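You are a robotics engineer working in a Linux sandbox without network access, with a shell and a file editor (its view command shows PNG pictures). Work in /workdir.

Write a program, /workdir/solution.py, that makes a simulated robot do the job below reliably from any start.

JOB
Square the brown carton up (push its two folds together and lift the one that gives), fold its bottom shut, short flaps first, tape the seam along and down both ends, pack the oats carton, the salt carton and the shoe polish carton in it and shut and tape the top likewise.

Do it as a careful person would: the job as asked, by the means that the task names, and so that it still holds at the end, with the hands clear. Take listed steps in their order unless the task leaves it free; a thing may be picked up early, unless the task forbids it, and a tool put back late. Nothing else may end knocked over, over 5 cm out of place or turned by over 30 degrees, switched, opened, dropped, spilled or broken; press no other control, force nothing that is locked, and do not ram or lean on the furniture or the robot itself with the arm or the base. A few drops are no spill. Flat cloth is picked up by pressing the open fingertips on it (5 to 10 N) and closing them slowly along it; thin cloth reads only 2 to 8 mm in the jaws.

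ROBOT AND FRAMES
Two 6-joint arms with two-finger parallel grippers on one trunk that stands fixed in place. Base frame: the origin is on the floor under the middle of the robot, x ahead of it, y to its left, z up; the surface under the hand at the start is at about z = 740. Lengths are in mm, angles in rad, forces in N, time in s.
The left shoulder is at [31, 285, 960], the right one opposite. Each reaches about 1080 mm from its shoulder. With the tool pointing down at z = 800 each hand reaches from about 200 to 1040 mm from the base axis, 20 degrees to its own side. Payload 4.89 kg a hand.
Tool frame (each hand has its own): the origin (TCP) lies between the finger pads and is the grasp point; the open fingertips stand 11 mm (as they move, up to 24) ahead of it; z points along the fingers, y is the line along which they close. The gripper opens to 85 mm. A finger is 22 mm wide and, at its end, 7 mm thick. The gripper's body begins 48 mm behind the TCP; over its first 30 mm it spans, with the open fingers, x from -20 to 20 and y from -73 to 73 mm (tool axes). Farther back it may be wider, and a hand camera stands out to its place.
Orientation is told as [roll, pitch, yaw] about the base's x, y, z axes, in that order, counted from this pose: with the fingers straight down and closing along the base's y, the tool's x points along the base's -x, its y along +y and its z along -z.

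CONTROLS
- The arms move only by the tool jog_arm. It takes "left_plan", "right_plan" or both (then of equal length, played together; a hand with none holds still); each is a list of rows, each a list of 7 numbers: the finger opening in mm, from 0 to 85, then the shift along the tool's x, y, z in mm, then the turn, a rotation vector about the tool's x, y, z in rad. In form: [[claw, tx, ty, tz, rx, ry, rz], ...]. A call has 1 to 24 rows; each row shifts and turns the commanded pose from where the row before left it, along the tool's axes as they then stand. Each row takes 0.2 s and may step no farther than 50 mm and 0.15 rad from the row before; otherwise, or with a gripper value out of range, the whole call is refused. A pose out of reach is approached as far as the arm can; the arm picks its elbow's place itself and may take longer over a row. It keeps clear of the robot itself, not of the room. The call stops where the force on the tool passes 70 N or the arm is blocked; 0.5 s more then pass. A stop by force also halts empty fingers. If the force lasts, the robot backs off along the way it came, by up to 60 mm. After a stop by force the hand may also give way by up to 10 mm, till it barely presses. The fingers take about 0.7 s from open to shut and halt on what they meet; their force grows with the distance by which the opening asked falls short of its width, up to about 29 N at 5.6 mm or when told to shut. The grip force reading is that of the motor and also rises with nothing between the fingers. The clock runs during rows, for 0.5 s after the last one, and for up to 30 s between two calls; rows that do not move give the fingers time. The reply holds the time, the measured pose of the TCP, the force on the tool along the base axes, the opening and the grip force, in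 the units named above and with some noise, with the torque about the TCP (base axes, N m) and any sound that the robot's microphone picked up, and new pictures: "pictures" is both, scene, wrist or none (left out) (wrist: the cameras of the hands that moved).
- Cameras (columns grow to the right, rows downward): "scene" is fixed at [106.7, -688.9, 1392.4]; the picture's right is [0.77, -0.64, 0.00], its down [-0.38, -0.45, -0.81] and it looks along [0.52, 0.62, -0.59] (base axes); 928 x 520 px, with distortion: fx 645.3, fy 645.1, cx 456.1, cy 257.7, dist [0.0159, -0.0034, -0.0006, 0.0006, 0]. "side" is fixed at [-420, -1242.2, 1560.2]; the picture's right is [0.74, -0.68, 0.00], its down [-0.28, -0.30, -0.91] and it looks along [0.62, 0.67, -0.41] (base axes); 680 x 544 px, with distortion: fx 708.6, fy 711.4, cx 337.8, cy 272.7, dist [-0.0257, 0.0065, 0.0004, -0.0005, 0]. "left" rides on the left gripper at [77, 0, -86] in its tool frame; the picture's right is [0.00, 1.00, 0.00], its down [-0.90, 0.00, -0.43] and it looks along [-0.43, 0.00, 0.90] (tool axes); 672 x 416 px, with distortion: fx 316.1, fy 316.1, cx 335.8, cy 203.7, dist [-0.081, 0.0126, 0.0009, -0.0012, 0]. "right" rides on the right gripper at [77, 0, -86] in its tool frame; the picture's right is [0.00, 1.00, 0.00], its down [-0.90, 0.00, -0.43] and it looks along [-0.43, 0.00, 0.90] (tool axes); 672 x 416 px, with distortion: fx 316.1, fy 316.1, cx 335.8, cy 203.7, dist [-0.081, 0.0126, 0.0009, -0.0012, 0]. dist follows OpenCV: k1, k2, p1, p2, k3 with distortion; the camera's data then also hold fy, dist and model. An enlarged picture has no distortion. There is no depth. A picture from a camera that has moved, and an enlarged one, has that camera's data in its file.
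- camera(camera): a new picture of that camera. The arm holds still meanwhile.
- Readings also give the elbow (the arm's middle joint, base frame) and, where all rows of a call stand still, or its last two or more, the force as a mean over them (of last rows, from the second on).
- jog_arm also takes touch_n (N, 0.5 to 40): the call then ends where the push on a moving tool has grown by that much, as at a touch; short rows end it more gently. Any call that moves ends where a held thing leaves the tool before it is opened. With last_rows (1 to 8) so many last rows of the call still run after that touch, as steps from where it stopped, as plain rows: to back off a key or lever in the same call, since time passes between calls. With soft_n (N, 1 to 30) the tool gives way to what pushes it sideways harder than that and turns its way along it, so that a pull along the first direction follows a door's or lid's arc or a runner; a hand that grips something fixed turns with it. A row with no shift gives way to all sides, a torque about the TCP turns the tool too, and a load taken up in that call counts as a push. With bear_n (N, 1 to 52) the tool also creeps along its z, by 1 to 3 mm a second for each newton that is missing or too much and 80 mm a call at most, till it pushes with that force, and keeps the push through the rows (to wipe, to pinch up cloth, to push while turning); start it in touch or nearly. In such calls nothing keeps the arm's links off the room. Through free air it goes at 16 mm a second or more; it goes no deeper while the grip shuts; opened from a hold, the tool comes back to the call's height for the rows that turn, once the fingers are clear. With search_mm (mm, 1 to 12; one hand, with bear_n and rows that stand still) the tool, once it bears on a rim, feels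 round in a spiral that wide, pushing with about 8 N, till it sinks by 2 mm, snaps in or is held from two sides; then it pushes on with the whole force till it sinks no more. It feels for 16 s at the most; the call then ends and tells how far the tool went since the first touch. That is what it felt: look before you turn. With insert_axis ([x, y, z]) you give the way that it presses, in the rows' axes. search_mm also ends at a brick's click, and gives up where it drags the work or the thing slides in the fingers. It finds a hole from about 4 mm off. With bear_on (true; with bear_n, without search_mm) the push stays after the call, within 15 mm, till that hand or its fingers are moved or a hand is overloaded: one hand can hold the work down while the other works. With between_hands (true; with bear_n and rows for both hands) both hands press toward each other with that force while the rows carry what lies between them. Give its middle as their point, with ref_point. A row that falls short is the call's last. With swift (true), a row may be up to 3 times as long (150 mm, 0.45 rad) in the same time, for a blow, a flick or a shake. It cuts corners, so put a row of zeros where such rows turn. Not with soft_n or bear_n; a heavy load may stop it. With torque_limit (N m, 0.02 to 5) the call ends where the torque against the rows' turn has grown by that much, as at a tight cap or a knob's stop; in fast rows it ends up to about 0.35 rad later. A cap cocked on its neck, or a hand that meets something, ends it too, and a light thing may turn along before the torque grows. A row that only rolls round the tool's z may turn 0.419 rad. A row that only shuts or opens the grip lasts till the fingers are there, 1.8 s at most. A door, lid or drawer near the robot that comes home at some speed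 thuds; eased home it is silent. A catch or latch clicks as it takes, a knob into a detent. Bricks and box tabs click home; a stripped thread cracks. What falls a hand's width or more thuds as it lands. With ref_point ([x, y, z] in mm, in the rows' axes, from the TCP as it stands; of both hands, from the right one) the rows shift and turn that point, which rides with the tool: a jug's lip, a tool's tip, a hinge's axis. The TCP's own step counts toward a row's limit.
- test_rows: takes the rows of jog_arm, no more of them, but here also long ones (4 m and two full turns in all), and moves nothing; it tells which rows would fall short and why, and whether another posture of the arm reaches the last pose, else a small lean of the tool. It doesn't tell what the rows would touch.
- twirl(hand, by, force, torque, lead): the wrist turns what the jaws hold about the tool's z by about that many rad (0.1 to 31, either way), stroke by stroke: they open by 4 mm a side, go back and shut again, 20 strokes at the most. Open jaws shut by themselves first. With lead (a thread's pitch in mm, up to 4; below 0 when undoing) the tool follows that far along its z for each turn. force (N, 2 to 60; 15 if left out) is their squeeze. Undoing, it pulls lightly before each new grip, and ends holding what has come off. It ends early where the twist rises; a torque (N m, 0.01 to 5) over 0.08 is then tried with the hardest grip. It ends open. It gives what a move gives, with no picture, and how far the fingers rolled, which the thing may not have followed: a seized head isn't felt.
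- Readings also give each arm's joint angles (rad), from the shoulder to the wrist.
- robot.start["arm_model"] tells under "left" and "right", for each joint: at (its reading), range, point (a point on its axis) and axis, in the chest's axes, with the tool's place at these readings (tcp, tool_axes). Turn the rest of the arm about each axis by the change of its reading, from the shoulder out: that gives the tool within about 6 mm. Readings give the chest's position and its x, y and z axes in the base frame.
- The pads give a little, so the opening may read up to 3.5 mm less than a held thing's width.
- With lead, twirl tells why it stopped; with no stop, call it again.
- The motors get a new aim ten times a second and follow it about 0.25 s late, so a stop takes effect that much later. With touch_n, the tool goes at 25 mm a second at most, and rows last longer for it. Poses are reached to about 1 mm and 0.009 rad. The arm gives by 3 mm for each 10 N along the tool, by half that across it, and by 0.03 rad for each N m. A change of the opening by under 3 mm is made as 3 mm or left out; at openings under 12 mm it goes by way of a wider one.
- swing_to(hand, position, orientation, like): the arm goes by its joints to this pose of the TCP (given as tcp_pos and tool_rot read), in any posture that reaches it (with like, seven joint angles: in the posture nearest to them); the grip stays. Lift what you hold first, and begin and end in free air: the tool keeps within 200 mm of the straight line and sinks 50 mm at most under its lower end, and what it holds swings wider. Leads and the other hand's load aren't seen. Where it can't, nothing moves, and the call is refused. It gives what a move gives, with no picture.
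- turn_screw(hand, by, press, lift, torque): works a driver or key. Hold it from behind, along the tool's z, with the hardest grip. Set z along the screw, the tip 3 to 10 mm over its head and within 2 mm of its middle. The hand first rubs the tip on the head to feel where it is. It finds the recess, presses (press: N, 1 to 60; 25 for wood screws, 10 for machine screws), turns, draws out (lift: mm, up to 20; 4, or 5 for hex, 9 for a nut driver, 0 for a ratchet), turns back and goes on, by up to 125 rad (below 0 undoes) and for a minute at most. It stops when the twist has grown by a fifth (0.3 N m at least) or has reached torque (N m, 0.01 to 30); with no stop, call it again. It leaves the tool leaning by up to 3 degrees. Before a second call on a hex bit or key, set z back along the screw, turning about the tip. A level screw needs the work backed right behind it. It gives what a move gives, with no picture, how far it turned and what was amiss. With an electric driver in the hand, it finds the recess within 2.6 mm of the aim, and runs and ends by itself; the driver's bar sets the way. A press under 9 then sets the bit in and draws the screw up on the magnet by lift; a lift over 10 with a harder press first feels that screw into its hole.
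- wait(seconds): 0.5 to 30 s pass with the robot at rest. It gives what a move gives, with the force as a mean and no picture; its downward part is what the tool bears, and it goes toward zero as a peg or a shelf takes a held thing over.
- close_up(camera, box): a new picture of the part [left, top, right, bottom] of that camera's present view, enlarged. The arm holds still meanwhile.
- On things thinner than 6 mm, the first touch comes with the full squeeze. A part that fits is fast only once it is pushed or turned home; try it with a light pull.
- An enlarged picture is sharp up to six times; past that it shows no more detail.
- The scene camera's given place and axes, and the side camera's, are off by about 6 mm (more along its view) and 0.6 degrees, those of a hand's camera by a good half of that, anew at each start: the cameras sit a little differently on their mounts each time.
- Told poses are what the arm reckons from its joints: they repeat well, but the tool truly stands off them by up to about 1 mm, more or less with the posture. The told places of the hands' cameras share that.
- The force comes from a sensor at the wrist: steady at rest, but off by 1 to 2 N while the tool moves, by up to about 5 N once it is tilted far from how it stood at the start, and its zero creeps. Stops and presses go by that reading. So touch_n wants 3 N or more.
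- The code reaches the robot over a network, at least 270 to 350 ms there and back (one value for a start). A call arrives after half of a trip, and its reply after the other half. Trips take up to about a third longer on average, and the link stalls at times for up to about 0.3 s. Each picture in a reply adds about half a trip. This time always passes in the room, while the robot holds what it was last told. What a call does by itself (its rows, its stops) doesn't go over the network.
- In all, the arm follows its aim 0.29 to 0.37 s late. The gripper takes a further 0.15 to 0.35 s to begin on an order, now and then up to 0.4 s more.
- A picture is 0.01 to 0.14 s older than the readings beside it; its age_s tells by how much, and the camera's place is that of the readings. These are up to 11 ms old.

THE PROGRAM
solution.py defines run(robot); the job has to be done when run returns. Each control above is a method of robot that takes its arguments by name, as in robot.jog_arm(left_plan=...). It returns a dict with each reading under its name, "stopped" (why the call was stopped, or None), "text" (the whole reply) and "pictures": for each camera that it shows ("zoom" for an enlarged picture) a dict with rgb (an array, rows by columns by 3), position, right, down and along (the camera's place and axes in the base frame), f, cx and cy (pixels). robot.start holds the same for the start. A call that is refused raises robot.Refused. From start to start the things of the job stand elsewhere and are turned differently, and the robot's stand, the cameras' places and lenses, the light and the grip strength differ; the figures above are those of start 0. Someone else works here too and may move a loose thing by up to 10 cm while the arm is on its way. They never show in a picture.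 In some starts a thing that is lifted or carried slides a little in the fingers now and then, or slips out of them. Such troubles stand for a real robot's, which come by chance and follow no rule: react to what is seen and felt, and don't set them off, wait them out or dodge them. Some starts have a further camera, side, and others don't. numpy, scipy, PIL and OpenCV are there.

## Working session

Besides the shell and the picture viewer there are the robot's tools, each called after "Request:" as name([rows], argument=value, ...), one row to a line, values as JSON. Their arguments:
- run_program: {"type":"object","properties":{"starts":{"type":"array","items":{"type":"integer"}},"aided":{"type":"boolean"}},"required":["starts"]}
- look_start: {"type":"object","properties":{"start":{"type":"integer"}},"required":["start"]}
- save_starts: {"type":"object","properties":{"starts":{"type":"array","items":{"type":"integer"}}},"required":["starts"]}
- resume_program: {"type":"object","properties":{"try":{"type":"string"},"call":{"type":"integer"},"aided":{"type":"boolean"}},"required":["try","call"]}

Start 0 reads:
time_s: 0.0
left_tcp_pos: [529.7, 183.9, 1077.1]
left_tool_rot: [-0.002, -0.002, 0.002]
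left_ft_force: [0.0, 0.0, 0.0]
left_ft_torque: [0.0, 0.0, 0.0]
left_finger_gap: 85.3
left_grip_force: 0.0
left_joint angles: [0.208, 0.051, 0.0, 1.688, 1.742, 1.571, 0.209]
left_elbow: [79.1, 408.9, 1384.2]
right_tcp_pos: [577.9, -331.8, 1042.3]
right_tool_rot: [0.0, 0.0, 0.0]
right_ft_force: [0.0, 0.0, 0.0]
right_ft_torque: [0.0, 0.0, 0.0]
right_finger_gap: 85.3
right_grip_force: 0.1
right_joint angles: [-0.089, 0.068, 0.0, 1.761, 1.829, 1.571, -0.091]
right_elbow: [89.0, -415.9, 1384.0]
chest position: [-0.1, -0.0, 960.0]
chest axes: [[1.0, 0.0004, 0.0], [-0.0004, 1.0, 0.0], [0.0, 0.0, 1.0]]
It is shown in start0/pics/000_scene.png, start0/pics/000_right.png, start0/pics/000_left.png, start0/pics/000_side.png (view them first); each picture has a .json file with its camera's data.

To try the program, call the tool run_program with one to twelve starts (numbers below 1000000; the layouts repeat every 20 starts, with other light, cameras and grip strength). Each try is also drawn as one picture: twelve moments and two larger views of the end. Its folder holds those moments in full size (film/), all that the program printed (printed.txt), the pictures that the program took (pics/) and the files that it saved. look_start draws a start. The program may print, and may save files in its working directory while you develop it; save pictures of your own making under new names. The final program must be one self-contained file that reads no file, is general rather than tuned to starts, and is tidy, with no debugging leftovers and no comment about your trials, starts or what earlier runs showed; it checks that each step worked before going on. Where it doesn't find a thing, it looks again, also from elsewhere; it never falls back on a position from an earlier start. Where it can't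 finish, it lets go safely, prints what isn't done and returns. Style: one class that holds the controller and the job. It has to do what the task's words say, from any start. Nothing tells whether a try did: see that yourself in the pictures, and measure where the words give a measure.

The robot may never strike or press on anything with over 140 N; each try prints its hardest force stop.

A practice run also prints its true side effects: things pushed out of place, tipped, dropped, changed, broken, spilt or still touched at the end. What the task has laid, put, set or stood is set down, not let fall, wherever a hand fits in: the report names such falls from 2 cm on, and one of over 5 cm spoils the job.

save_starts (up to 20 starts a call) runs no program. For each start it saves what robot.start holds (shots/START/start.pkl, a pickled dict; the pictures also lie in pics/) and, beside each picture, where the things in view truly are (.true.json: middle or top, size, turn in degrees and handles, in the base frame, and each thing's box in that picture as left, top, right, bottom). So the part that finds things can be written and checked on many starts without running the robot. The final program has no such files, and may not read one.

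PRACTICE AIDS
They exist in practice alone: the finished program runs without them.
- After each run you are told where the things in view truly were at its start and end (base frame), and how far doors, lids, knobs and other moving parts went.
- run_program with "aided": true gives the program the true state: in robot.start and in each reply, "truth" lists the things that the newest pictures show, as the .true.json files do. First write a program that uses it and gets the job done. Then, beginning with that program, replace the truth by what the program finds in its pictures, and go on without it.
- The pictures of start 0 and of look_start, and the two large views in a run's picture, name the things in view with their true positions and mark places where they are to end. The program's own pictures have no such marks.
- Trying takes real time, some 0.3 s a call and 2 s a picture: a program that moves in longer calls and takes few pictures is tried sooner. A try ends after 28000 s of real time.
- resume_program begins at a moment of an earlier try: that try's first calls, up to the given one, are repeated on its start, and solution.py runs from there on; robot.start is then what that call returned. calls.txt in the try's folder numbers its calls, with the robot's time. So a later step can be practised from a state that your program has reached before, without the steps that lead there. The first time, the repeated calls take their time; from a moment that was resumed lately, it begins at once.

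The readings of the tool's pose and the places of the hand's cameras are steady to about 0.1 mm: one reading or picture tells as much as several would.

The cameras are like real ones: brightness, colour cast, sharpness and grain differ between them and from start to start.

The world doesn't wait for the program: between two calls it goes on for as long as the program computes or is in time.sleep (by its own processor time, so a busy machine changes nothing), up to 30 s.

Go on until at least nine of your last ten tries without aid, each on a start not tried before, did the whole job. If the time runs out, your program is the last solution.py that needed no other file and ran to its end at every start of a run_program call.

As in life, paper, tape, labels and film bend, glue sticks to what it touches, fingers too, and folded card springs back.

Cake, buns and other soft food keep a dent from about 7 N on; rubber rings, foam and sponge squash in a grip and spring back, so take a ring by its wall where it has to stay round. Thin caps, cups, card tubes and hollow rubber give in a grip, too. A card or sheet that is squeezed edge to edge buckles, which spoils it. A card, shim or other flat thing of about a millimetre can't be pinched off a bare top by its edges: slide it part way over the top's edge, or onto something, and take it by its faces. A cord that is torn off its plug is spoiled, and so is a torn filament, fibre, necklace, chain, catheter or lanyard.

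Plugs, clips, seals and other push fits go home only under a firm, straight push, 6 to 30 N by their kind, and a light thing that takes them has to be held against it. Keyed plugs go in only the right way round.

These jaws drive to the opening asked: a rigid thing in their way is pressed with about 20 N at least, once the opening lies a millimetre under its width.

```bash
cd /workdir; ls -laR . | head -60; nproc; free -g; python3 -c "import sys, numpy, scipy, cv2; print(sys.version, numpy.__version__, scipy.__version__, cv2.__version__)"; cat start0/pics/*.json
```

```text
.:
total 16
drwxr-xr-x  4 agent agent 4096 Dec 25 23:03 .
drwxr-xr-x 22 root  root  4096 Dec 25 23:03 ..
drwxr-xr-x  2 agent agent 4096 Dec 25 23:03 pics
drwxr-xr-x  3 agent agent 4096 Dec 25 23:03 start0

./pics:
total 8
drwxr-xr-x 2 agent agent 4096 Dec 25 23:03 .
drwxr-xr-x 4 agent agent 4096 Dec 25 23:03 ..

./start0:
total 12
drwxr-xr-x 3 agent agent 4096 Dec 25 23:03 .
drwxr-xr-x 4 agent agent 4096 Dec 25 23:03 ..
drwxr-xr-x 2 agent agent 4096 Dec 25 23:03 pics

./start0/pics:
total 1952
drwxr-xr-x 2 agent agent   4096 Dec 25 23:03 .
drwxr-xr-x 3 agent agent   4096 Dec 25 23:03 ..
-rw-r--r-- 1 agent agent    269 Jan  1  1970 000_left.json
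-rw-r--r-- 1 agent agent 374665 Jan  1  1970 000_left.png
-rw-r--r-- 1 agent agent    274 Jan  1  1970 000_right.json
-rw-r--r-- 1 agent agent 381580 Jan  1  1970 000_right.png
-rw-r--r-- 1 agent agent    275 Jan  1  1970 000_scene.json
-rw-r--r-- 1 agent agent 732582 Jan  1  1970 000_scene.png
-rw-r--r-- 1 agent agent    276 Jan  1  1970 000_side.json
-rw-r--r-- 1 agent agent 477698 Jan  1  1970 000_side.png
2
               total        used        free      shared  buff/cache   available
Mem:               3           0           3           0           0           3
Swap:              0           0           0
3.13.15 (main, Aug  5 2026, 12:25:43) [GCC 15.3.0] 2.3.5 1.16.1 4.12.0
{"position": [452.9, 184.4, 1164.5], "right": [0.0003, 1.0, -0.0007], "down": [0.9021, -0.0, 0.4317], "along": [0.4317, -0.0008, -0.902], "f": 316.1, "cx": 335.8, "cy": 203.7, "fy": 316.1, "dist": [-0.081, 0.0126, 0.0009, -0.0012, 0], "model": "radial", "age_s": 0.039}{"position": [500.5, -331.4, 1127.4], "right": [0.0005, 1.0, -0.0001], "down": [0.9027, -0.0004, 0.4301], "along": [0.4301, -0.0003, -0.9027], "f": 316.1, "cx": 335.8, "cy": 203.7, "fy": 316.1, "dist": [-0.081, 0.0126, 0.0009, -0.0012, 0], "model": "radial", "age_s": 0.024}{"position": [106.7, -688.9, 1392.4], "right": [0.767, -0.6416, 0.0], "down": [-0.3788, -0.4528, -0.8071], "along": [0.5179, 0.6191, -0.5904], "f": 645.3, "cx": 456.1, "cy": 257.7, "fy": 645.1, "dist": [0.0159, -0.0034, -0.0006, 0.0006, 0], "model": "radial", "age_s": 0.031}{"position": [-420.0, -1242.2, 1560.2], "right": [0.7353, -0.6778, 0.0], "down": [-0.2812, -0.305, -0.9099], "along": [0.6167, 0.669, -0.4148], "f": 708.6, "cx": 337.8, "cy": 272.7, "fy": 711.4, "dist": [-0.0257, 0.0065, 0.0004, -0.0005, 0], "model": "radial", "age_s": 0.025}
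```

View /workdir/start0/pics/000_scene.png

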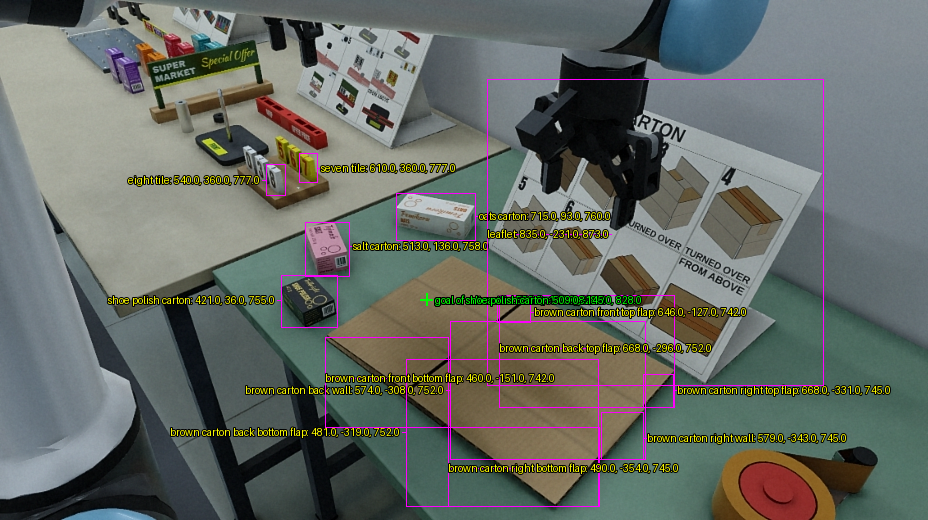

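View /workdir/start0/pics/000_right.png

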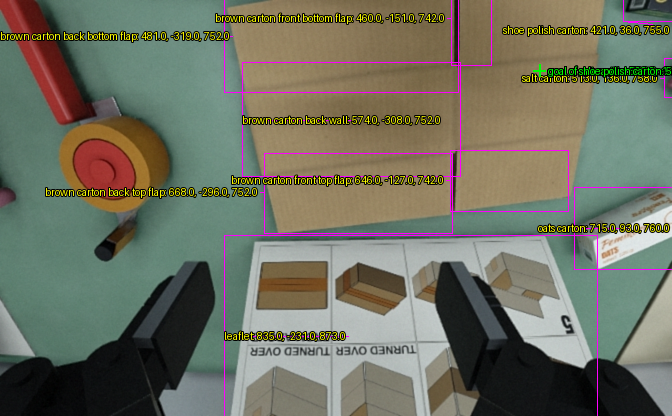

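View /workdir/start0/pics/000_left.png

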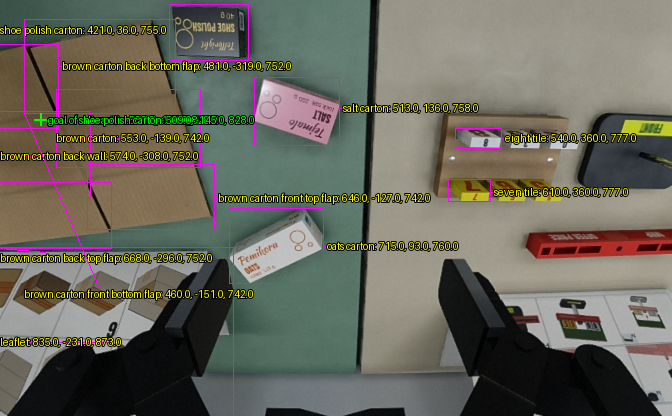

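View /workdir/start0/pics/000_side.png

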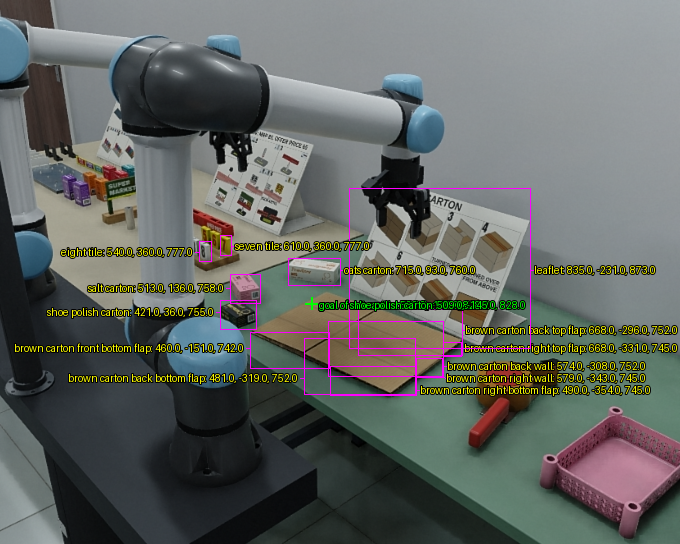

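Request:
save_starts(starts=[0,1,2,3,4,5,6,7,8,9,10,11,12,13,14,15,16,17,18,19])

```text
shots/0: start.pkl, pics/000_scene.true.json, pics/000_right.true.json, pics/000_left.true.json, pics/000_side.true.json
shots/1: start.pkl, pics/000_scene.true.json, pics/000_right.true.json, pics/000_left.true.json, pics/000_side.true.json
shots/2: start.pkl, pics/000_scene.true.json, pics/000_right.true.json, pics/000_left.true.json, pics/000_side.true.json
shots/3: start.pkl, pics/000_scene.true.json, pics/000_right.true.json, pics/000_left.true.json, pics/000_side.true.json
shots/4: start.pkl, pics/000_scene.true.json, pics/000_right.true.json, pics/000_left.true.json, pics/000_side.true.json
shots/5: start.pkl, pics/000_scene.true.json, pics/000_right.true.json, pics/000_left.true.json, pics/000_side.true.json
shots/6: start.pkl, pics/000_scene.true.json, pics/000_right.true.json, pics/000_left.true.json, pics/000_side.true.json
shots/7: start.pkl, pics/000_scene.true.json, pics/000_right.true.json, pics/000_left.true.json, pics/000_side.true.json
shots/8: start.pkl, pics/000_scene.true.json, pics/000_right.true.json, pics/000_left.true.json, pics/000_side.true.json
shots/9: start.pkl, pics/000_scene.true.json, pics/000_right.true.json, pics/000_left.true.json, pics/000_side.true.json
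shots/10: start.pkl, pics/000_scene.true.json, pics/000_right.true.json, pics/000_left.true.json, pics/000_side.true.json
shots/11: start.pkl, pics/000_scene.true.json, pics/000_right.true.json, pics/000_left.true.json, pics/000_side.true.json
shots/12: start.pkl, pics/000_scene.true.json, pics/000_right.true.json, pics/000_left.true.json, pics/000_side.true.json
shots/13: start.pkl, pics/000_scene.true.json, pics/000_right.true.json, pics/000_left.true.json, pics/000_side.true.json
shots/14: start.pkl, pics/000_scene.true.json, pics/000_right.true.json, pics/000_left.true.json, pics/000_side.true.json
shots/15: start.pkl, pics/000_scene.true.json, pics/000_right.true.json, pics/000_left.true.json, pics/000_side.true.json
shots/16: start.pkl, pics/000_scene.true.json, pics/000_right.true.json, pics/000_left.true.json, pics/000_side.true.json
shots/17: start.pkl, pics/000_scene.true.json, pics/000_right.true.json, pics/000_left.true.json, pics/000_side.true.json
shots/18: start.pkl, pics/000_scene.true.json, pics/000_right.true.json, pics/000_left.true.json, pics/000_side.true.json
shots/19: start.pkl, pics/000_scene.true.json, pics/000_right.true.json, pics/000_left.true.json, pics/000_side.true.json
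```

```bash
cd /workdir; ls shots/0 shots/0/pics; for f in shots/0/pics/*.true.json; do echo $f; cat $f; echo; done; python3 -c "
import pickle
d=pickle.load(open('shots/0/start.pkl','rb'))
for k,v in d.items():
    if k!='pictures': print(k, v)
print({k:{kk:(vv if kk!='rgb' else vv.shape) for kk,vv in v.items()} for k,v in d['pictures'].items()})
"
```

```text
shots/0:
pics
start.pkl

shots/0/pics:
000_left.json
000_left.png
000_left.true.json
000_right.json
000_right.png
000_right.true.json
000_scene.json
000_scene.png
000_scene.true.json
000_side.json
000_side.png
000_side.true.json
shots/0/pics/000_left.true.json
{"time_s": 0.0, "things": [{"name": "brown carton", "centre": [553.0, -139.0, 742.0], "size": [240.0, 101.0, 4.0], "yaw": -83.0, "tilt": 0, "foot_top_z": [740.0, 743.0], "box": [56, 89, 200, 167]}, {"name": "oats carton", "centre": [715.0, 93.0, 760.0], "size": [130.0, 55.0, 40.0], "yaw": 119.0, "tilt": 0, "foot_top_z": [740.0, 780.0], "box": [229, 208, 323, 283]}, {"name": "brown carton inside", "top": [509.0, -145.0, 828.0], "size": [228.0, 158.0], "yaw": -83.0}, {"name": "salt carton", "centre": [513.0, 136.0, 758.0], "size": [95.0, 52.0, 36.0], "yaw": -109.0, "tilt": 0, "foot_top_z": [740.0, 776.0], "box": [254, 77, 339, 145]}, {"name": "shoe polish carton", "centre": [421.0, 36.0, 755.0], "size": [75.0, 52.0, 30.0], "yaw": -93.0, "tilt": 0, "foot_top_z": [740.0, 770.0], "box": [169, 4, 248, 60]}, {"name": "brown carton back wall", "centre": [574.0, -308.0, 752.0], "moves": "turns", "axis": [-0.99, -0.13, 0.0], "pivot": [590.0, -427.0, 750.0], "now": 178.0, "shut_open": [90.0, 0.0], "box": [-20, 111, 90, 197]}, {"name": "brown carton right wall", "centre": [579.0, -343.0, 745.0], "moves": "turns", "axis": [-0.99, -0.13, 0.0], "pivot": [568.0, -258.0, 743.0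], "now": 2.0, "shut_open": [90.0, 0.0]}, {"name": "brown carton back top flap", "centre": [668.0, -296.0, 752.0], "handles": [[702.0, -291.0, 752.0]], "moves": "turns", "axis": [-0.13, 0.99, 0.0], "pivot": [625.0, -301.0, 752.0], "now": 0.0, "shut_open": [90.0, 0.0], "box": [-20, 182, 111, 248]}, {"name": "brown carton back bottom flap", "centre": [481.0, -319.0, 752.0], "handles": [[452.0, -362.0, 752.0]], "moves": "turns", "axis": [0.13, -0.99, 0.0], "pivot": [524.0, -314.0, 752.0], "now": 0.0, "shut_open": [90.0, 0.0], "box": [-18, 44, 58, 128]}, {"name": "brown carton right top flap", "centre": [668.0, -331.0, 745.0], "handles": [[703.0, -327.0, 745.0]], "moves": "turns", "axis": [0.13, -0.99, 0.03], "pivot": [625.0, -336.0, 745.0], "now": -0.0, "shut_open": [90.0, 0.0]}, {"name": "brown carton right bottom flap", "centre": [490.0, -354.0, 745.0], "handles": [[452.0, -331.0, 744.0]], "moves": "turns", "axis": [-0.13, 0.99, -0.03], "pivot": [533.0, -348.0, 745.0], "now": -0.0, "shut_open": [90.0, 0.0]}, {"name": "eight tile", "centre": [540.0, 360.0, 777.0], "size": [36.0, 12.0, 62.0], "yaw": -90.0, "tilt": 0, "foot_top_z": [746.0, 808.0], "box": [455, 128, 501, 148]}, {"name": "leaflet", "centre": [835.0, -231.0, 873.0], "size": [420.0, 193.0, 265.0], "yaw": -89.0, "tilt": 0, "foot_top_z": [740.0, 1005.0], "box": [-20, 247, 233, 434]}, {"name": "seven tile", "centre": [610.0, 360.0, 777.0], "size": [36.0, 12.0, 62.0], "yaw": -90.0, "tilt": 0, "foot_top_z": [746.0, 808.0], "box": [448, 179, 490, 201]}, {"name": "brown carton front top flap", "centre": [646.0, -127.0, 742.0], "handles": [[681.0, -123.0, 742.0]], "moves": "turns", "axis": [0.13, -0.99, 0.0], "pivot": [603.0, -133.0, 742.0], "now": 0.0, "shut_open": [90.0, 0.0], "box": [87, 164, 214, 229]}, {"name": "brown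 carton front bottom flap", "centre": [460.0, -151.0, 742.0], "handles": [[420.0, -117.0, 742.0]], "moves": "turns", "axis": [-0.13, 0.99, 0.0], "pivot": [503.0, -145.0, 742.0], "now": 0.0, "shut_open": [90.0, 0.0], "box": [24, 19, 175, 113]}]}
shots/0/pics/000_right.true.json
{"time_s": 0.0, "things": [{"name": "brown carton", "centre": [553.0, -139.0, 742.0], "size": [240.0, 101.0, 4.0], "yaw": -83.0, "tilt": 0, "foot_top_z": [740.0, 743.0]}, {"name": "oats carton", "centre": [715.0, 93.0, 760.0], "size": [130.0, 55.0, 40.0], "yaw": 119.0, "tilt": 0, "foot_top_z": [740.0, 780.0], "box": [574, 187, 686, 269]}, {"name": "brown carton inside", "top": [509.0, -145.0, 828.0], "size": [228.0, 158.0], "yaw": -83.0}, {"name": "salt carton", "centre": [513.0, 136.0, 758.0], "size": [95.0, 52.0, 36.0], "yaw": -109.0, "tilt": 0, "foot_top_z": [740.0, 776.0], "box": [664, 58, 685, 97]}, {"name": "shoe polish carton", "centre": [421.0, 36.0, 755.0], "size": [75.0, 52.0, 30.0], "yaw": -93.0, "tilt": 0, "foot_top_z": [740.0, 770.0], "box": [623, -13, 681, 21]}, {"name": "brown carton back wall", "centre": [574.0, -308.0, 752.0], "moves": "turns", "axis": [-0.99, -0.13, 0.0], "pivot": [590.0, -427.0, 750.0], "now": 178.0, "shut_open": [90.0, 0.0], "box": [242, 62, 460, 176]}, {"name": "brown carton right wall", "centre": [579.0, -343.0, 745.0], "moves": "turns", "axis": [-0.99, -0.13, 0.0], "pivot": [568.0, -258.0, 743.0], "now": 2.0, "shut_open": [90.0, 0.0]}, {"name": "brown carton back top flap", "centre": [668.0, -296.0, 752.0], "handles": [[702.0, -291.0, 752.0]], "moves": "turns", "axis": [-0.13, 0.99, 0.0], "pivot": [625.0, -301.0, 752.0], "now": 0.0, "shut_open": [90.0, 0.0], "box": [264, 153, 452, 233]}, {"name": "brown carton back bottom flap", "centre": [481.0, -319.0, 752.0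], "handles": [[452.0, -362.0, 752.0]], "moves": "turns", "axis": [0.13, -0.99, 0.0], "pivot": [524.0, -314.0, 752.0], "now": 0.0, "shut_open": [90.0, 0.0], "box": [224, -25, 458, 92]}, {"name": "brown carton right top flap", "centre": [668.0, -331.0, 745.0], "handles": [[703.0, -327.0, 745.0]], "moves": "turns", "axis": [0.13, -0.99, 0.03], "pivot": [625.0, -336.0, 745.0], "now": -0.0, "shut_open": [90.0, 0.0]}, {"name": "brown carton right bottom flap", "centre": [490.0, -354.0, 745.0], "handles": [[452.0, -331.0, 744.0]], "moves": "turns", "axis": [-0.13, 0.99, -0.03], "pivot": [533.0, -348.0, 745.0], "now": -0.0, "shut_open": [90.0, 0.0]}, {"name": "eight tile", "centre": [540.0, 360.0, 777.0], "size": [36.0, 12.0, 62.0], "yaw": -90.0, "tilt": 0, "foot_top_z": [746.0, 808.0]}, {"name": "leaflet", "centre": [835.0, -231.0, 873.0], "size": [420.0, 193.0, 265.0], "yaw": -89.0, "tilt": 0, "foot_top_z": [740.0, 1005.0], "box": [224, 235, 597, 434]}, {"name": "seven tile", "centre": [610.0, 360.0, 777.0], "size": [36.0, 12.0, 62.0], "yaw": -90.0, "tilt": 0, "foot_top_z": [746.0, 808.0]}, {"name": "brown carton front top flap", "centre": [646.0, -127.0, 742.0], "handles": [[681.0, -123.0, 742.0]], "moves": "turns", "axis": [0.13, -0.99, 0.0], "pivot": [603.0, -133.0, 742.0], "now": 0.0, "shut_open": [90.0, 0.0], "box": [450, 150, 568, 211]}, {"name": "brown carton front bottom flap", "centre": [460.0, -151.0, 742.0], "handles": [[420.0, -117.0, 742.0]], "moves": "turns", "axis": [-0.13, 0.99, 0.0], "pivot": [503.0, -145.0, 742.0], "now": 0.0, "shut_open": [90.0, 0.0], "box": [451, -25, 491, 65]}]}
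shots/0/pics/000_scene.true.json
{"time_s": 0.0, "things": [{"name": "brown carton", "centre": [553.0, -139.0, 742.0], "size": [240.0, 101.0, 4.0], "yaw": -83.0, "tilt": 0, "foot_top_z": [740.0, 743.0]}, {"name": "oats carton", "centre": [715.0, 93.0, 760.0], "size": [130.0, 55.0, 40.0], "yaw": 119.0, "tilt": 0, "foot_top_z": [740.0, 780.0], "box": [396, 193, 475, 240]}, {"name": "brown carton inside", "top": [509.0, -145.0, 828.0], "size": [228.0, 158.0], "yaw": -83.0}, {"name": "salt carton", "centre": [513.0, 136.0, 758.0], "size": [95.0, 52.0, 36.0], "yaw": -109.0, "tilt": 0, "foot_top_z": [740.0, 776.0], "box": [305, 222, 349, 276]}, {"name": "shoe polish carton", "centre": [421.0, 36.0, 755.0], "size": [75.0, 52.0, 30.0], "yaw": -93.0, "tilt": 0, "foot_top_z": [740.0, 770.0], "box": [281, 275, 337, 327]}, {"name": "brown carton back wall", "centre": [574.0, -308.0, 752.0], "moves": "turns", "axis": [-0.99, -0.13, 0.0], "pivot": [590.0, -427.0, 750.0], "now": 178.0, "shut_open": [90.0, 0.0], "box": [450, 321, 645, 459]}, {"name": "brown carton right wall", "centre": [579.0, -343.0, 745.0], "moves": "turns", "axis": [-0.99, -0.13, 0.0], "pivot": [568.0, -258.0, 743.0], "now": 2.0, "shut_open": [90.0, 0.0], "box": [601, 412, 643, 459]}, {"name": "brown carton back top flap", "centre": [668.0, -296.0, 752.0], "handles": [[702.0, -291.0, 752.0]], "moves": "turns", "axis": [-0.13, 0.99, 0.0], "pivot": [625.0, -301.0, 752.0], "now": 0.0, "shut_open": [90.0, 0.0], "box": [499, 295, 674, 407]}, {"name": "brown carton back bottom flap", "centre": [481.0, -319.0, 752.0], "handles": [[452.0, -362.0, 752.0]], "moves": "turns", "axis": [0.13, -0.99, 0.0], "pivot": [524.0, -314.0, 752.0], "now": 0.0, "shut_open": [90.0, 0.0], "box": [406, 359, 598, 506]}, {"name": "brown carton right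 top flap", "centre": [668.0, -331.0, 745.0], "handles": [[703.0, -327.0, 745.0]], "moves": "turns", "axis": [0.13, -0.99, 0.03], "pivot": [625.0, -336.0, 745.0], "now": -0.0, "shut_open": [90.0, 0.0], "box": [643, 374, 673, 407]}, {"name": "brown carton right bottom flap", "centre": [490.0, -354.0, 745.0], "handles": [[452.0, -331.0, 744.0]], "moves": "turns", "axis": [-0.13, 0.99, -0.03], "pivot": [533.0, -348.0, 745.0], "now": -0.0, "shut_open": [90.0, 0.0], "box": [448, 427, 599, 506]}, {"name": "eight tile", "centre": [540.0, 360.0, 777.0], "size": [36.0, 12.0, 62.0], "yaw": -90.0, "tilt": 0, "foot_top_z": [746.0, 808.0], "box": [266, 164, 285, 195]}, {"name": "leaflet", "centre": [835.0, -231.0, 873.0], "size": [420.0, 193.0, 265.0], "yaw": -89.0, "tilt": 0, "foot_top_z": [740.0, 1005.0], "box": [487, 79, 823, 385]}, {"name": "seven tile", "centre": [610.0, 360.0, 777.0], "size": [36.0, 12.0, 62.0], "yaw": -90.0, "tilt": 0, "foot_top_z": [746.0, 808.0], "box": [299, 153, 317, 182]}, {"name": "brown carton front top flap", "centre": [646.0, -127.0, 742.0], "handles": [[681.0, -123.0, 742.0]], "moves": "turns", "axis": [0.13, -0.99, 0.0], "pivot": [603.0, -133.0, 742.0], "now": 0.0, "shut_open": [90.0, 0.0], "box": [497, 297, 530, 322]}, {"name": "brown carton front bottom flap", "centre": [460.0, -151.0, 742.0], "handles": [[420.0, -117.0, 742.0]], "moves": "turns", "axis": [-0.13, 0.99, 0.0], "pivot": [503.0, -145.0, 742.0], "now": 0.0, "shut_open": [90.0, 0.0], "box": [325, 337, 448, 427]}]}
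shots/0/pics/000_side.true.json
{"time_s": 0.0, "things": [{"name": "brown carton", "centre": [553.0, -139.0, 742.0], "size": [240.0, 101.0, 4.0], "yaw": -83.0, "tilt": 0, "foot_top_z": [740.0, 743.0]}, {"name": "oats carton", "centre": [715.0, 93.0, 760.0], "size": [130.0, 55.0, 40.0], "yaw": 119.0, "tilt": 0, "foot_top_z": [740.0, 780.0], "box": [288, 258, 340, 285]}, {"name": "brown carton inside", "top": [509.0, -145.0, 828.0], "size": [228.0, 158.0], "yaw": -83.0}, {"name": "salt carton", "centre": [513.0, 136.0, 758.0], "size": [95.0, 52.0, 36.0], "yaw": -109.0, "tilt": 0, "foot_top_z": [740.0, 776.0], "box": [230, 274, 260, 303]}, {"name": "shoe polish carton", "centre": [421.0, 36.0, 755.0], "size": [75.0, 52.0, 30.0], "yaw": -93.0, "tilt": 0, "foot_top_z": [740.0, 770.0], "box": [220, 300, 256, 329]}, {"name": "brown carton back wall", "centre": [574.0, -308.0, 752.0], "moves": "turns", "axis": [-0.99, -0.13, 0.0], "pivot": [590.0, -427.0, 750.0], "now": 178.0, "shut_open": [90.0, 0.0], "box": [328, 321, 443, 376]}, {"name": "brown carton right wall", "centre": [579.0, -343.0, 745.0], "moves": "turns", "axis": [-0.99, -0.13, 0.0], "pivot": [568.0, -258.0, 743.0], "now": 2.0, "shut_open": [90.0, 0.0], "box": [416, 358, 442, 377]}, {"name": "brown carton back top flap", "centre": [668.0, -296.0, 752.0], "handles": [[702.0, -291.0, 752.0]], "moves": "turns", "axis": [-0.13, 0.99, 0.0], "pivot": [625.0, -301.0, 752.0], "now": 0.0, "shut_open": [90.0, 0.0], "box": [358, 309, 462, 355]}, {"name": "brown carton back bottom flap", "centre": [481.0, -319.0, 752.0], "handles": [[452.0, -362.0, 752.0]], "moves": "turns", "axis": [0.13, -0.99, 0.0], "pivot": [524.0, -314.0, 752.0], "now": 0.0, "shut_open": [90.0, 0.0], "box": [304, 338, 415, 394]}, {"name": "brown carton right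 top flap", "centre": [668.0, -331.0, 745.0], "handles": [[703.0, -327.0, 745.0]], "moves": "turns", "axis": [0.13, -0.99, 0.03], "pivot": [625.0, -336.0, 745.0], "now": -0.0, "shut_open": [90.0, 0.0], "box": [443, 342, 461, 356]}, {"name": "brown carton right bottom flap", "centre": [490.0, -354.0, 745.0], "handles": [[452.0, -331.0, 744.0]], "moves": "turns", "axis": [-0.13, 0.99, -0.03], "pivot": [533.0, -348.0, 745.0], "now": -0.0, "shut_open": [90.0, 0.0], "box": [330, 366, 416, 395]}, {"name": "eight tile", "centre": [540.0, 360.0, 777.0], "size": [36.0, 12.0, 62.0], "yaw": -90.0, "tilt": 0, "foot_top_z": [746.0, 808.0], "box": [199, 241, 211, 261]}, {"name": "leaflet", "centre": [835.0, -231.0, 873.0], "size": [420.0, 193.0, 265.0], "yaw": -89.0, "tilt": 0, "foot_top_z": [740.0, 1005.0], "box": [349, 188, 530, 348]}, {"name": "seven tile", "centre": [610.0, 360.0, 777.0], "size": [36.0, 12.0, 62.0], "yaw": -90.0, "tilt": 0, "foot_top_z": [746.0, 808.0], "box": [220, 235, 231, 255]}, {"name": "brown carton front top flap", "centre": [646.0, -127.0, 742.0], "handles": [[681.0, -123.0, 742.0]], "moves": "turns", "axis": [0.13, -0.99, 0.0], "pivot": [603.0, -133.0, 742.0], "now": 0.0, "shut_open": [90.0, 0.0]}, {"name": "brown carton front bottom flap", "centre": [460.0, -151.0, 742.0], "handles": [[420.0, -117.0, 742.0]], "moves": "turns", "axis": [-0.13, 0.99, 0.0], "pivot": [503.0, -145.0, 742.0], "now": 0.0, "shut_open": [90.0, 0.0], "box": [250, 332, 329, 368]}]}
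stopped None
text time_s: 0.0
left_tcp_pos: [529.7, 183.9, 1077.1]
left_tool_rot: [-0.002, -0.002, 0.002]
left_ft_force: [0.0, 0.0, 0.0]
left_ft_torque: [0.0, 0.0, 0.0]
left_finger_gap: 85.3
left_grip_force: 0.0
left_joint angles: [0.208, 0.051, 0.0, 1.688, 1.742, 1.571, 0.209]
left_elbow: [79.1, 408.9, 1384.2]
right_tcp_pos: [577.9, -331.8, 1042.3]
right_tool_rot: [0.0, 0.0, 0.0]
right_ft_force: [0.0, 0.0, 0.0]
right_ft_torque: [0.0, 0.0, 0.0]
right_finger_gap: 85.3
right_grip_force: 0.1
right_joint angles: [-0.089, 0.068, 0.0, 1.761, 1.829, 1.571, -0.091]
right_elbow: [89.0, -415.9, 1384.0]
chest position: [-0.1, -0.0, 960.0]
chest axes: [[1.0, 0.0004, 0.0], [-0.0004, 1.0, 0.0], [0.0, 0.0, 1.0]]
time_s 0.0
left_tcp_pos [529.7, 183.9, 1077.1]
left_tool_rot [-0.002, -0.002, 0.002]
left_ft_force [0.0, 0.0, 0.0]
left_ft_torque [0.0, 0.0, 0.0]
left_finger_gap 85.3
left_grip_force 0.0
left_joint angles [0.208, 0.051, 0.0, 1.688, 1.742, 1.571, 0.209]
left_elbow [79.1, 408.9, 1384.2]
right_tcp_pos [577.9, -331.8, 1042.3]
right_tool_rot [0.0, 0.0, 0.0]
right_ft_force [0.0, 0.0, 0.0]
right_ft_torque [0.0, 0.0, 0.0]
right_finger_gap 85.3
right_grip_force 0.1
right_joint angles [-0.089, 0.068, 0.0, 1.761, 1.829, 1.571, -0.091]
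right_elbow [89.0, -415.9, 1384.0]
chest position [-0.1, -0.0, 960.0]
chest axes [[1.0, 0.0004, 0.0], [-0.0004, 1.0, 0.0], [0.0, 0.0, 1.0]]
arm_model {'left': {'at': [0.20839, 0.05061, 0.0, 1.68826, 1.74131, 1.57045, 0.20909], 'range': [[-2.96706, 2.96706], [-1.65806, 1.95477], [0.0, 0.0], [0.03491, 2.86234], [-1.15192, 4.76475], [-2.96706, 2.96706], [-3.05433, 3.05433]], 'point': [[60.0, 420.0, 0.0], [31.5, 285.0, 0.0], [31.5, 285.0, 0.0], [79.6, 408.7, 424.5], [457.7, 328.8, 358.9], [431.4, 204.5, 358.9], [529.5, 183.7, 259.2]], 'axis': [[0.0, 0.0, -1.0], [0.2069, 0.9784, 0.0], [0.0, 0.0, 0.0], [0.2069, 0.9784, 0.0], [-0.2069, -0.9784, 0.0], [0.9784, -0.2069, 0.0025], [-0.0023, 0.0009, 1.0]], 'slides': [False, False, False, False, False, False, False], 'tcp': [529.8, 183.6, 117.1], 'tool_axes': [[-1.0, -0.0007, -0.0023], [-0.0007, 1.0, -0.0009], [0.0023, -0.0009, -1.0]]}, 'right': {'at': [-0.08988, 0.06737, 0.0, 1.76069, 1.82841, 1.57062, -0.09006], 'range': [[-2.96706, 2.96706], [-1.65806, 1.95477], [0.0, 0.0], [0.03491, 2.86234], [-1.15192, 4.76475], [-2.96706, 2.96706], [-3.05433, 3.05433]], 'point': [[60.0, -420.0, 0.0], [72.4, -282.6, 0.0], [72.4, -282.6, 0.0], [89.1, -415.6, 424.0], [466.7, -449.6, 324.3], [478.1, -323.1, 324.3], [577.7, -332.1, 224.3]], 'axis': [[0.0, 0.0, 1.0], [0.0897, 0.996, 0.0], [0.0, 0.0, 0.0], [0.0897, 0.996, 0.0], [-0.0897, -0.996, 0.0], [-0.996, 0.0897, -0.0003], [0.0004, 0.0001, -1.0]], 'slides': [False, False, False, False, False, False, False], 'tcp': [577.8, -332.1, 82.3], 'tool_axes': [[-1.0, -0.0002, -0.0004], [-0.0002, 1.0, 0.0001], [0.0004, 0.0001, -1.0]]}}
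{'scene': {'position': array([ 106.7, -688.9, 1392.4]), 'right': array([ 0.767 , -0.6416,  0.    ]), 'down': array([-0.3788, -0.4528, -0.8071]), 'along': array([ 0.5179,  0.6191, -0.5904]), 'f': 645.3, 'cx': 456.1, 'cy': 257.7, 'fy': 645.1, 'dist': array([ 0.0159, -0.0034, -0.0006,  0.0006,  0.    ]), 'model': 'radial', 'age_s': 0.031, 'rgb': (520, 928, 3)}, 'right': {'position': array([ 500.5, -331.4, 1127.4]), 'right': array([ 5.e-04,  1.e+00, -1.e-04]), 'down': array([ 9.027e-01, -4.000e-04,  4.301e-01]), 'along': array([ 4.301e-01, -3.000e-04, -9.027e-01]), 'f': 316.1, 'cx': 335.8, 'cy': 203.7, 'fy': 316.1, 'dist': array([-0.081 ,  0.0126,  0.0009, -0.0012,  0.    ]), 'model': 'radial', 'age_s': 0.024, 'rgb': (416, 672, 3)}, 'left': {'position': array([ 452.9,  184.4, 1164.5]), 'right': array([ 3.e-04,  1.e+00, -7.e-04]), 'down': array([ 0.9021, -0.    ,  0.4317]), 'along': array([ 4.317e-01, -8.000e-04, -9.020e-01]), 'f': 316.1, 'cx': 335.8, 'cy': 203.7, 'fy': 316.1, 'dist': array([-0.081 ,  0.0126,  0.0009, -0.0012,  0.    ]), 'model': 'radial', 'age_s': 0.039, 'rgb': (416, 672, 3)}, 'side': {'position': array([ -420. , -1242.2,  1560.2]), 'right': array([ 0.7353, -0.6778,  0.    ]), 'down': array([-0.2812, -0.305 , -0.9099]), 'along': array([ 0.6167,  0.669 , -0.4148]), 'f': 708.6, 'cx': 337.8, 'cy': 272.7, 'fy': 711.4, 'dist': array([-0.0257,  0.0065,  0.0004, -0.0005,  0.    ]), 'model': 'radial', 'age_s': 0.025, 'rgb': (544, 680, 3)}}
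```

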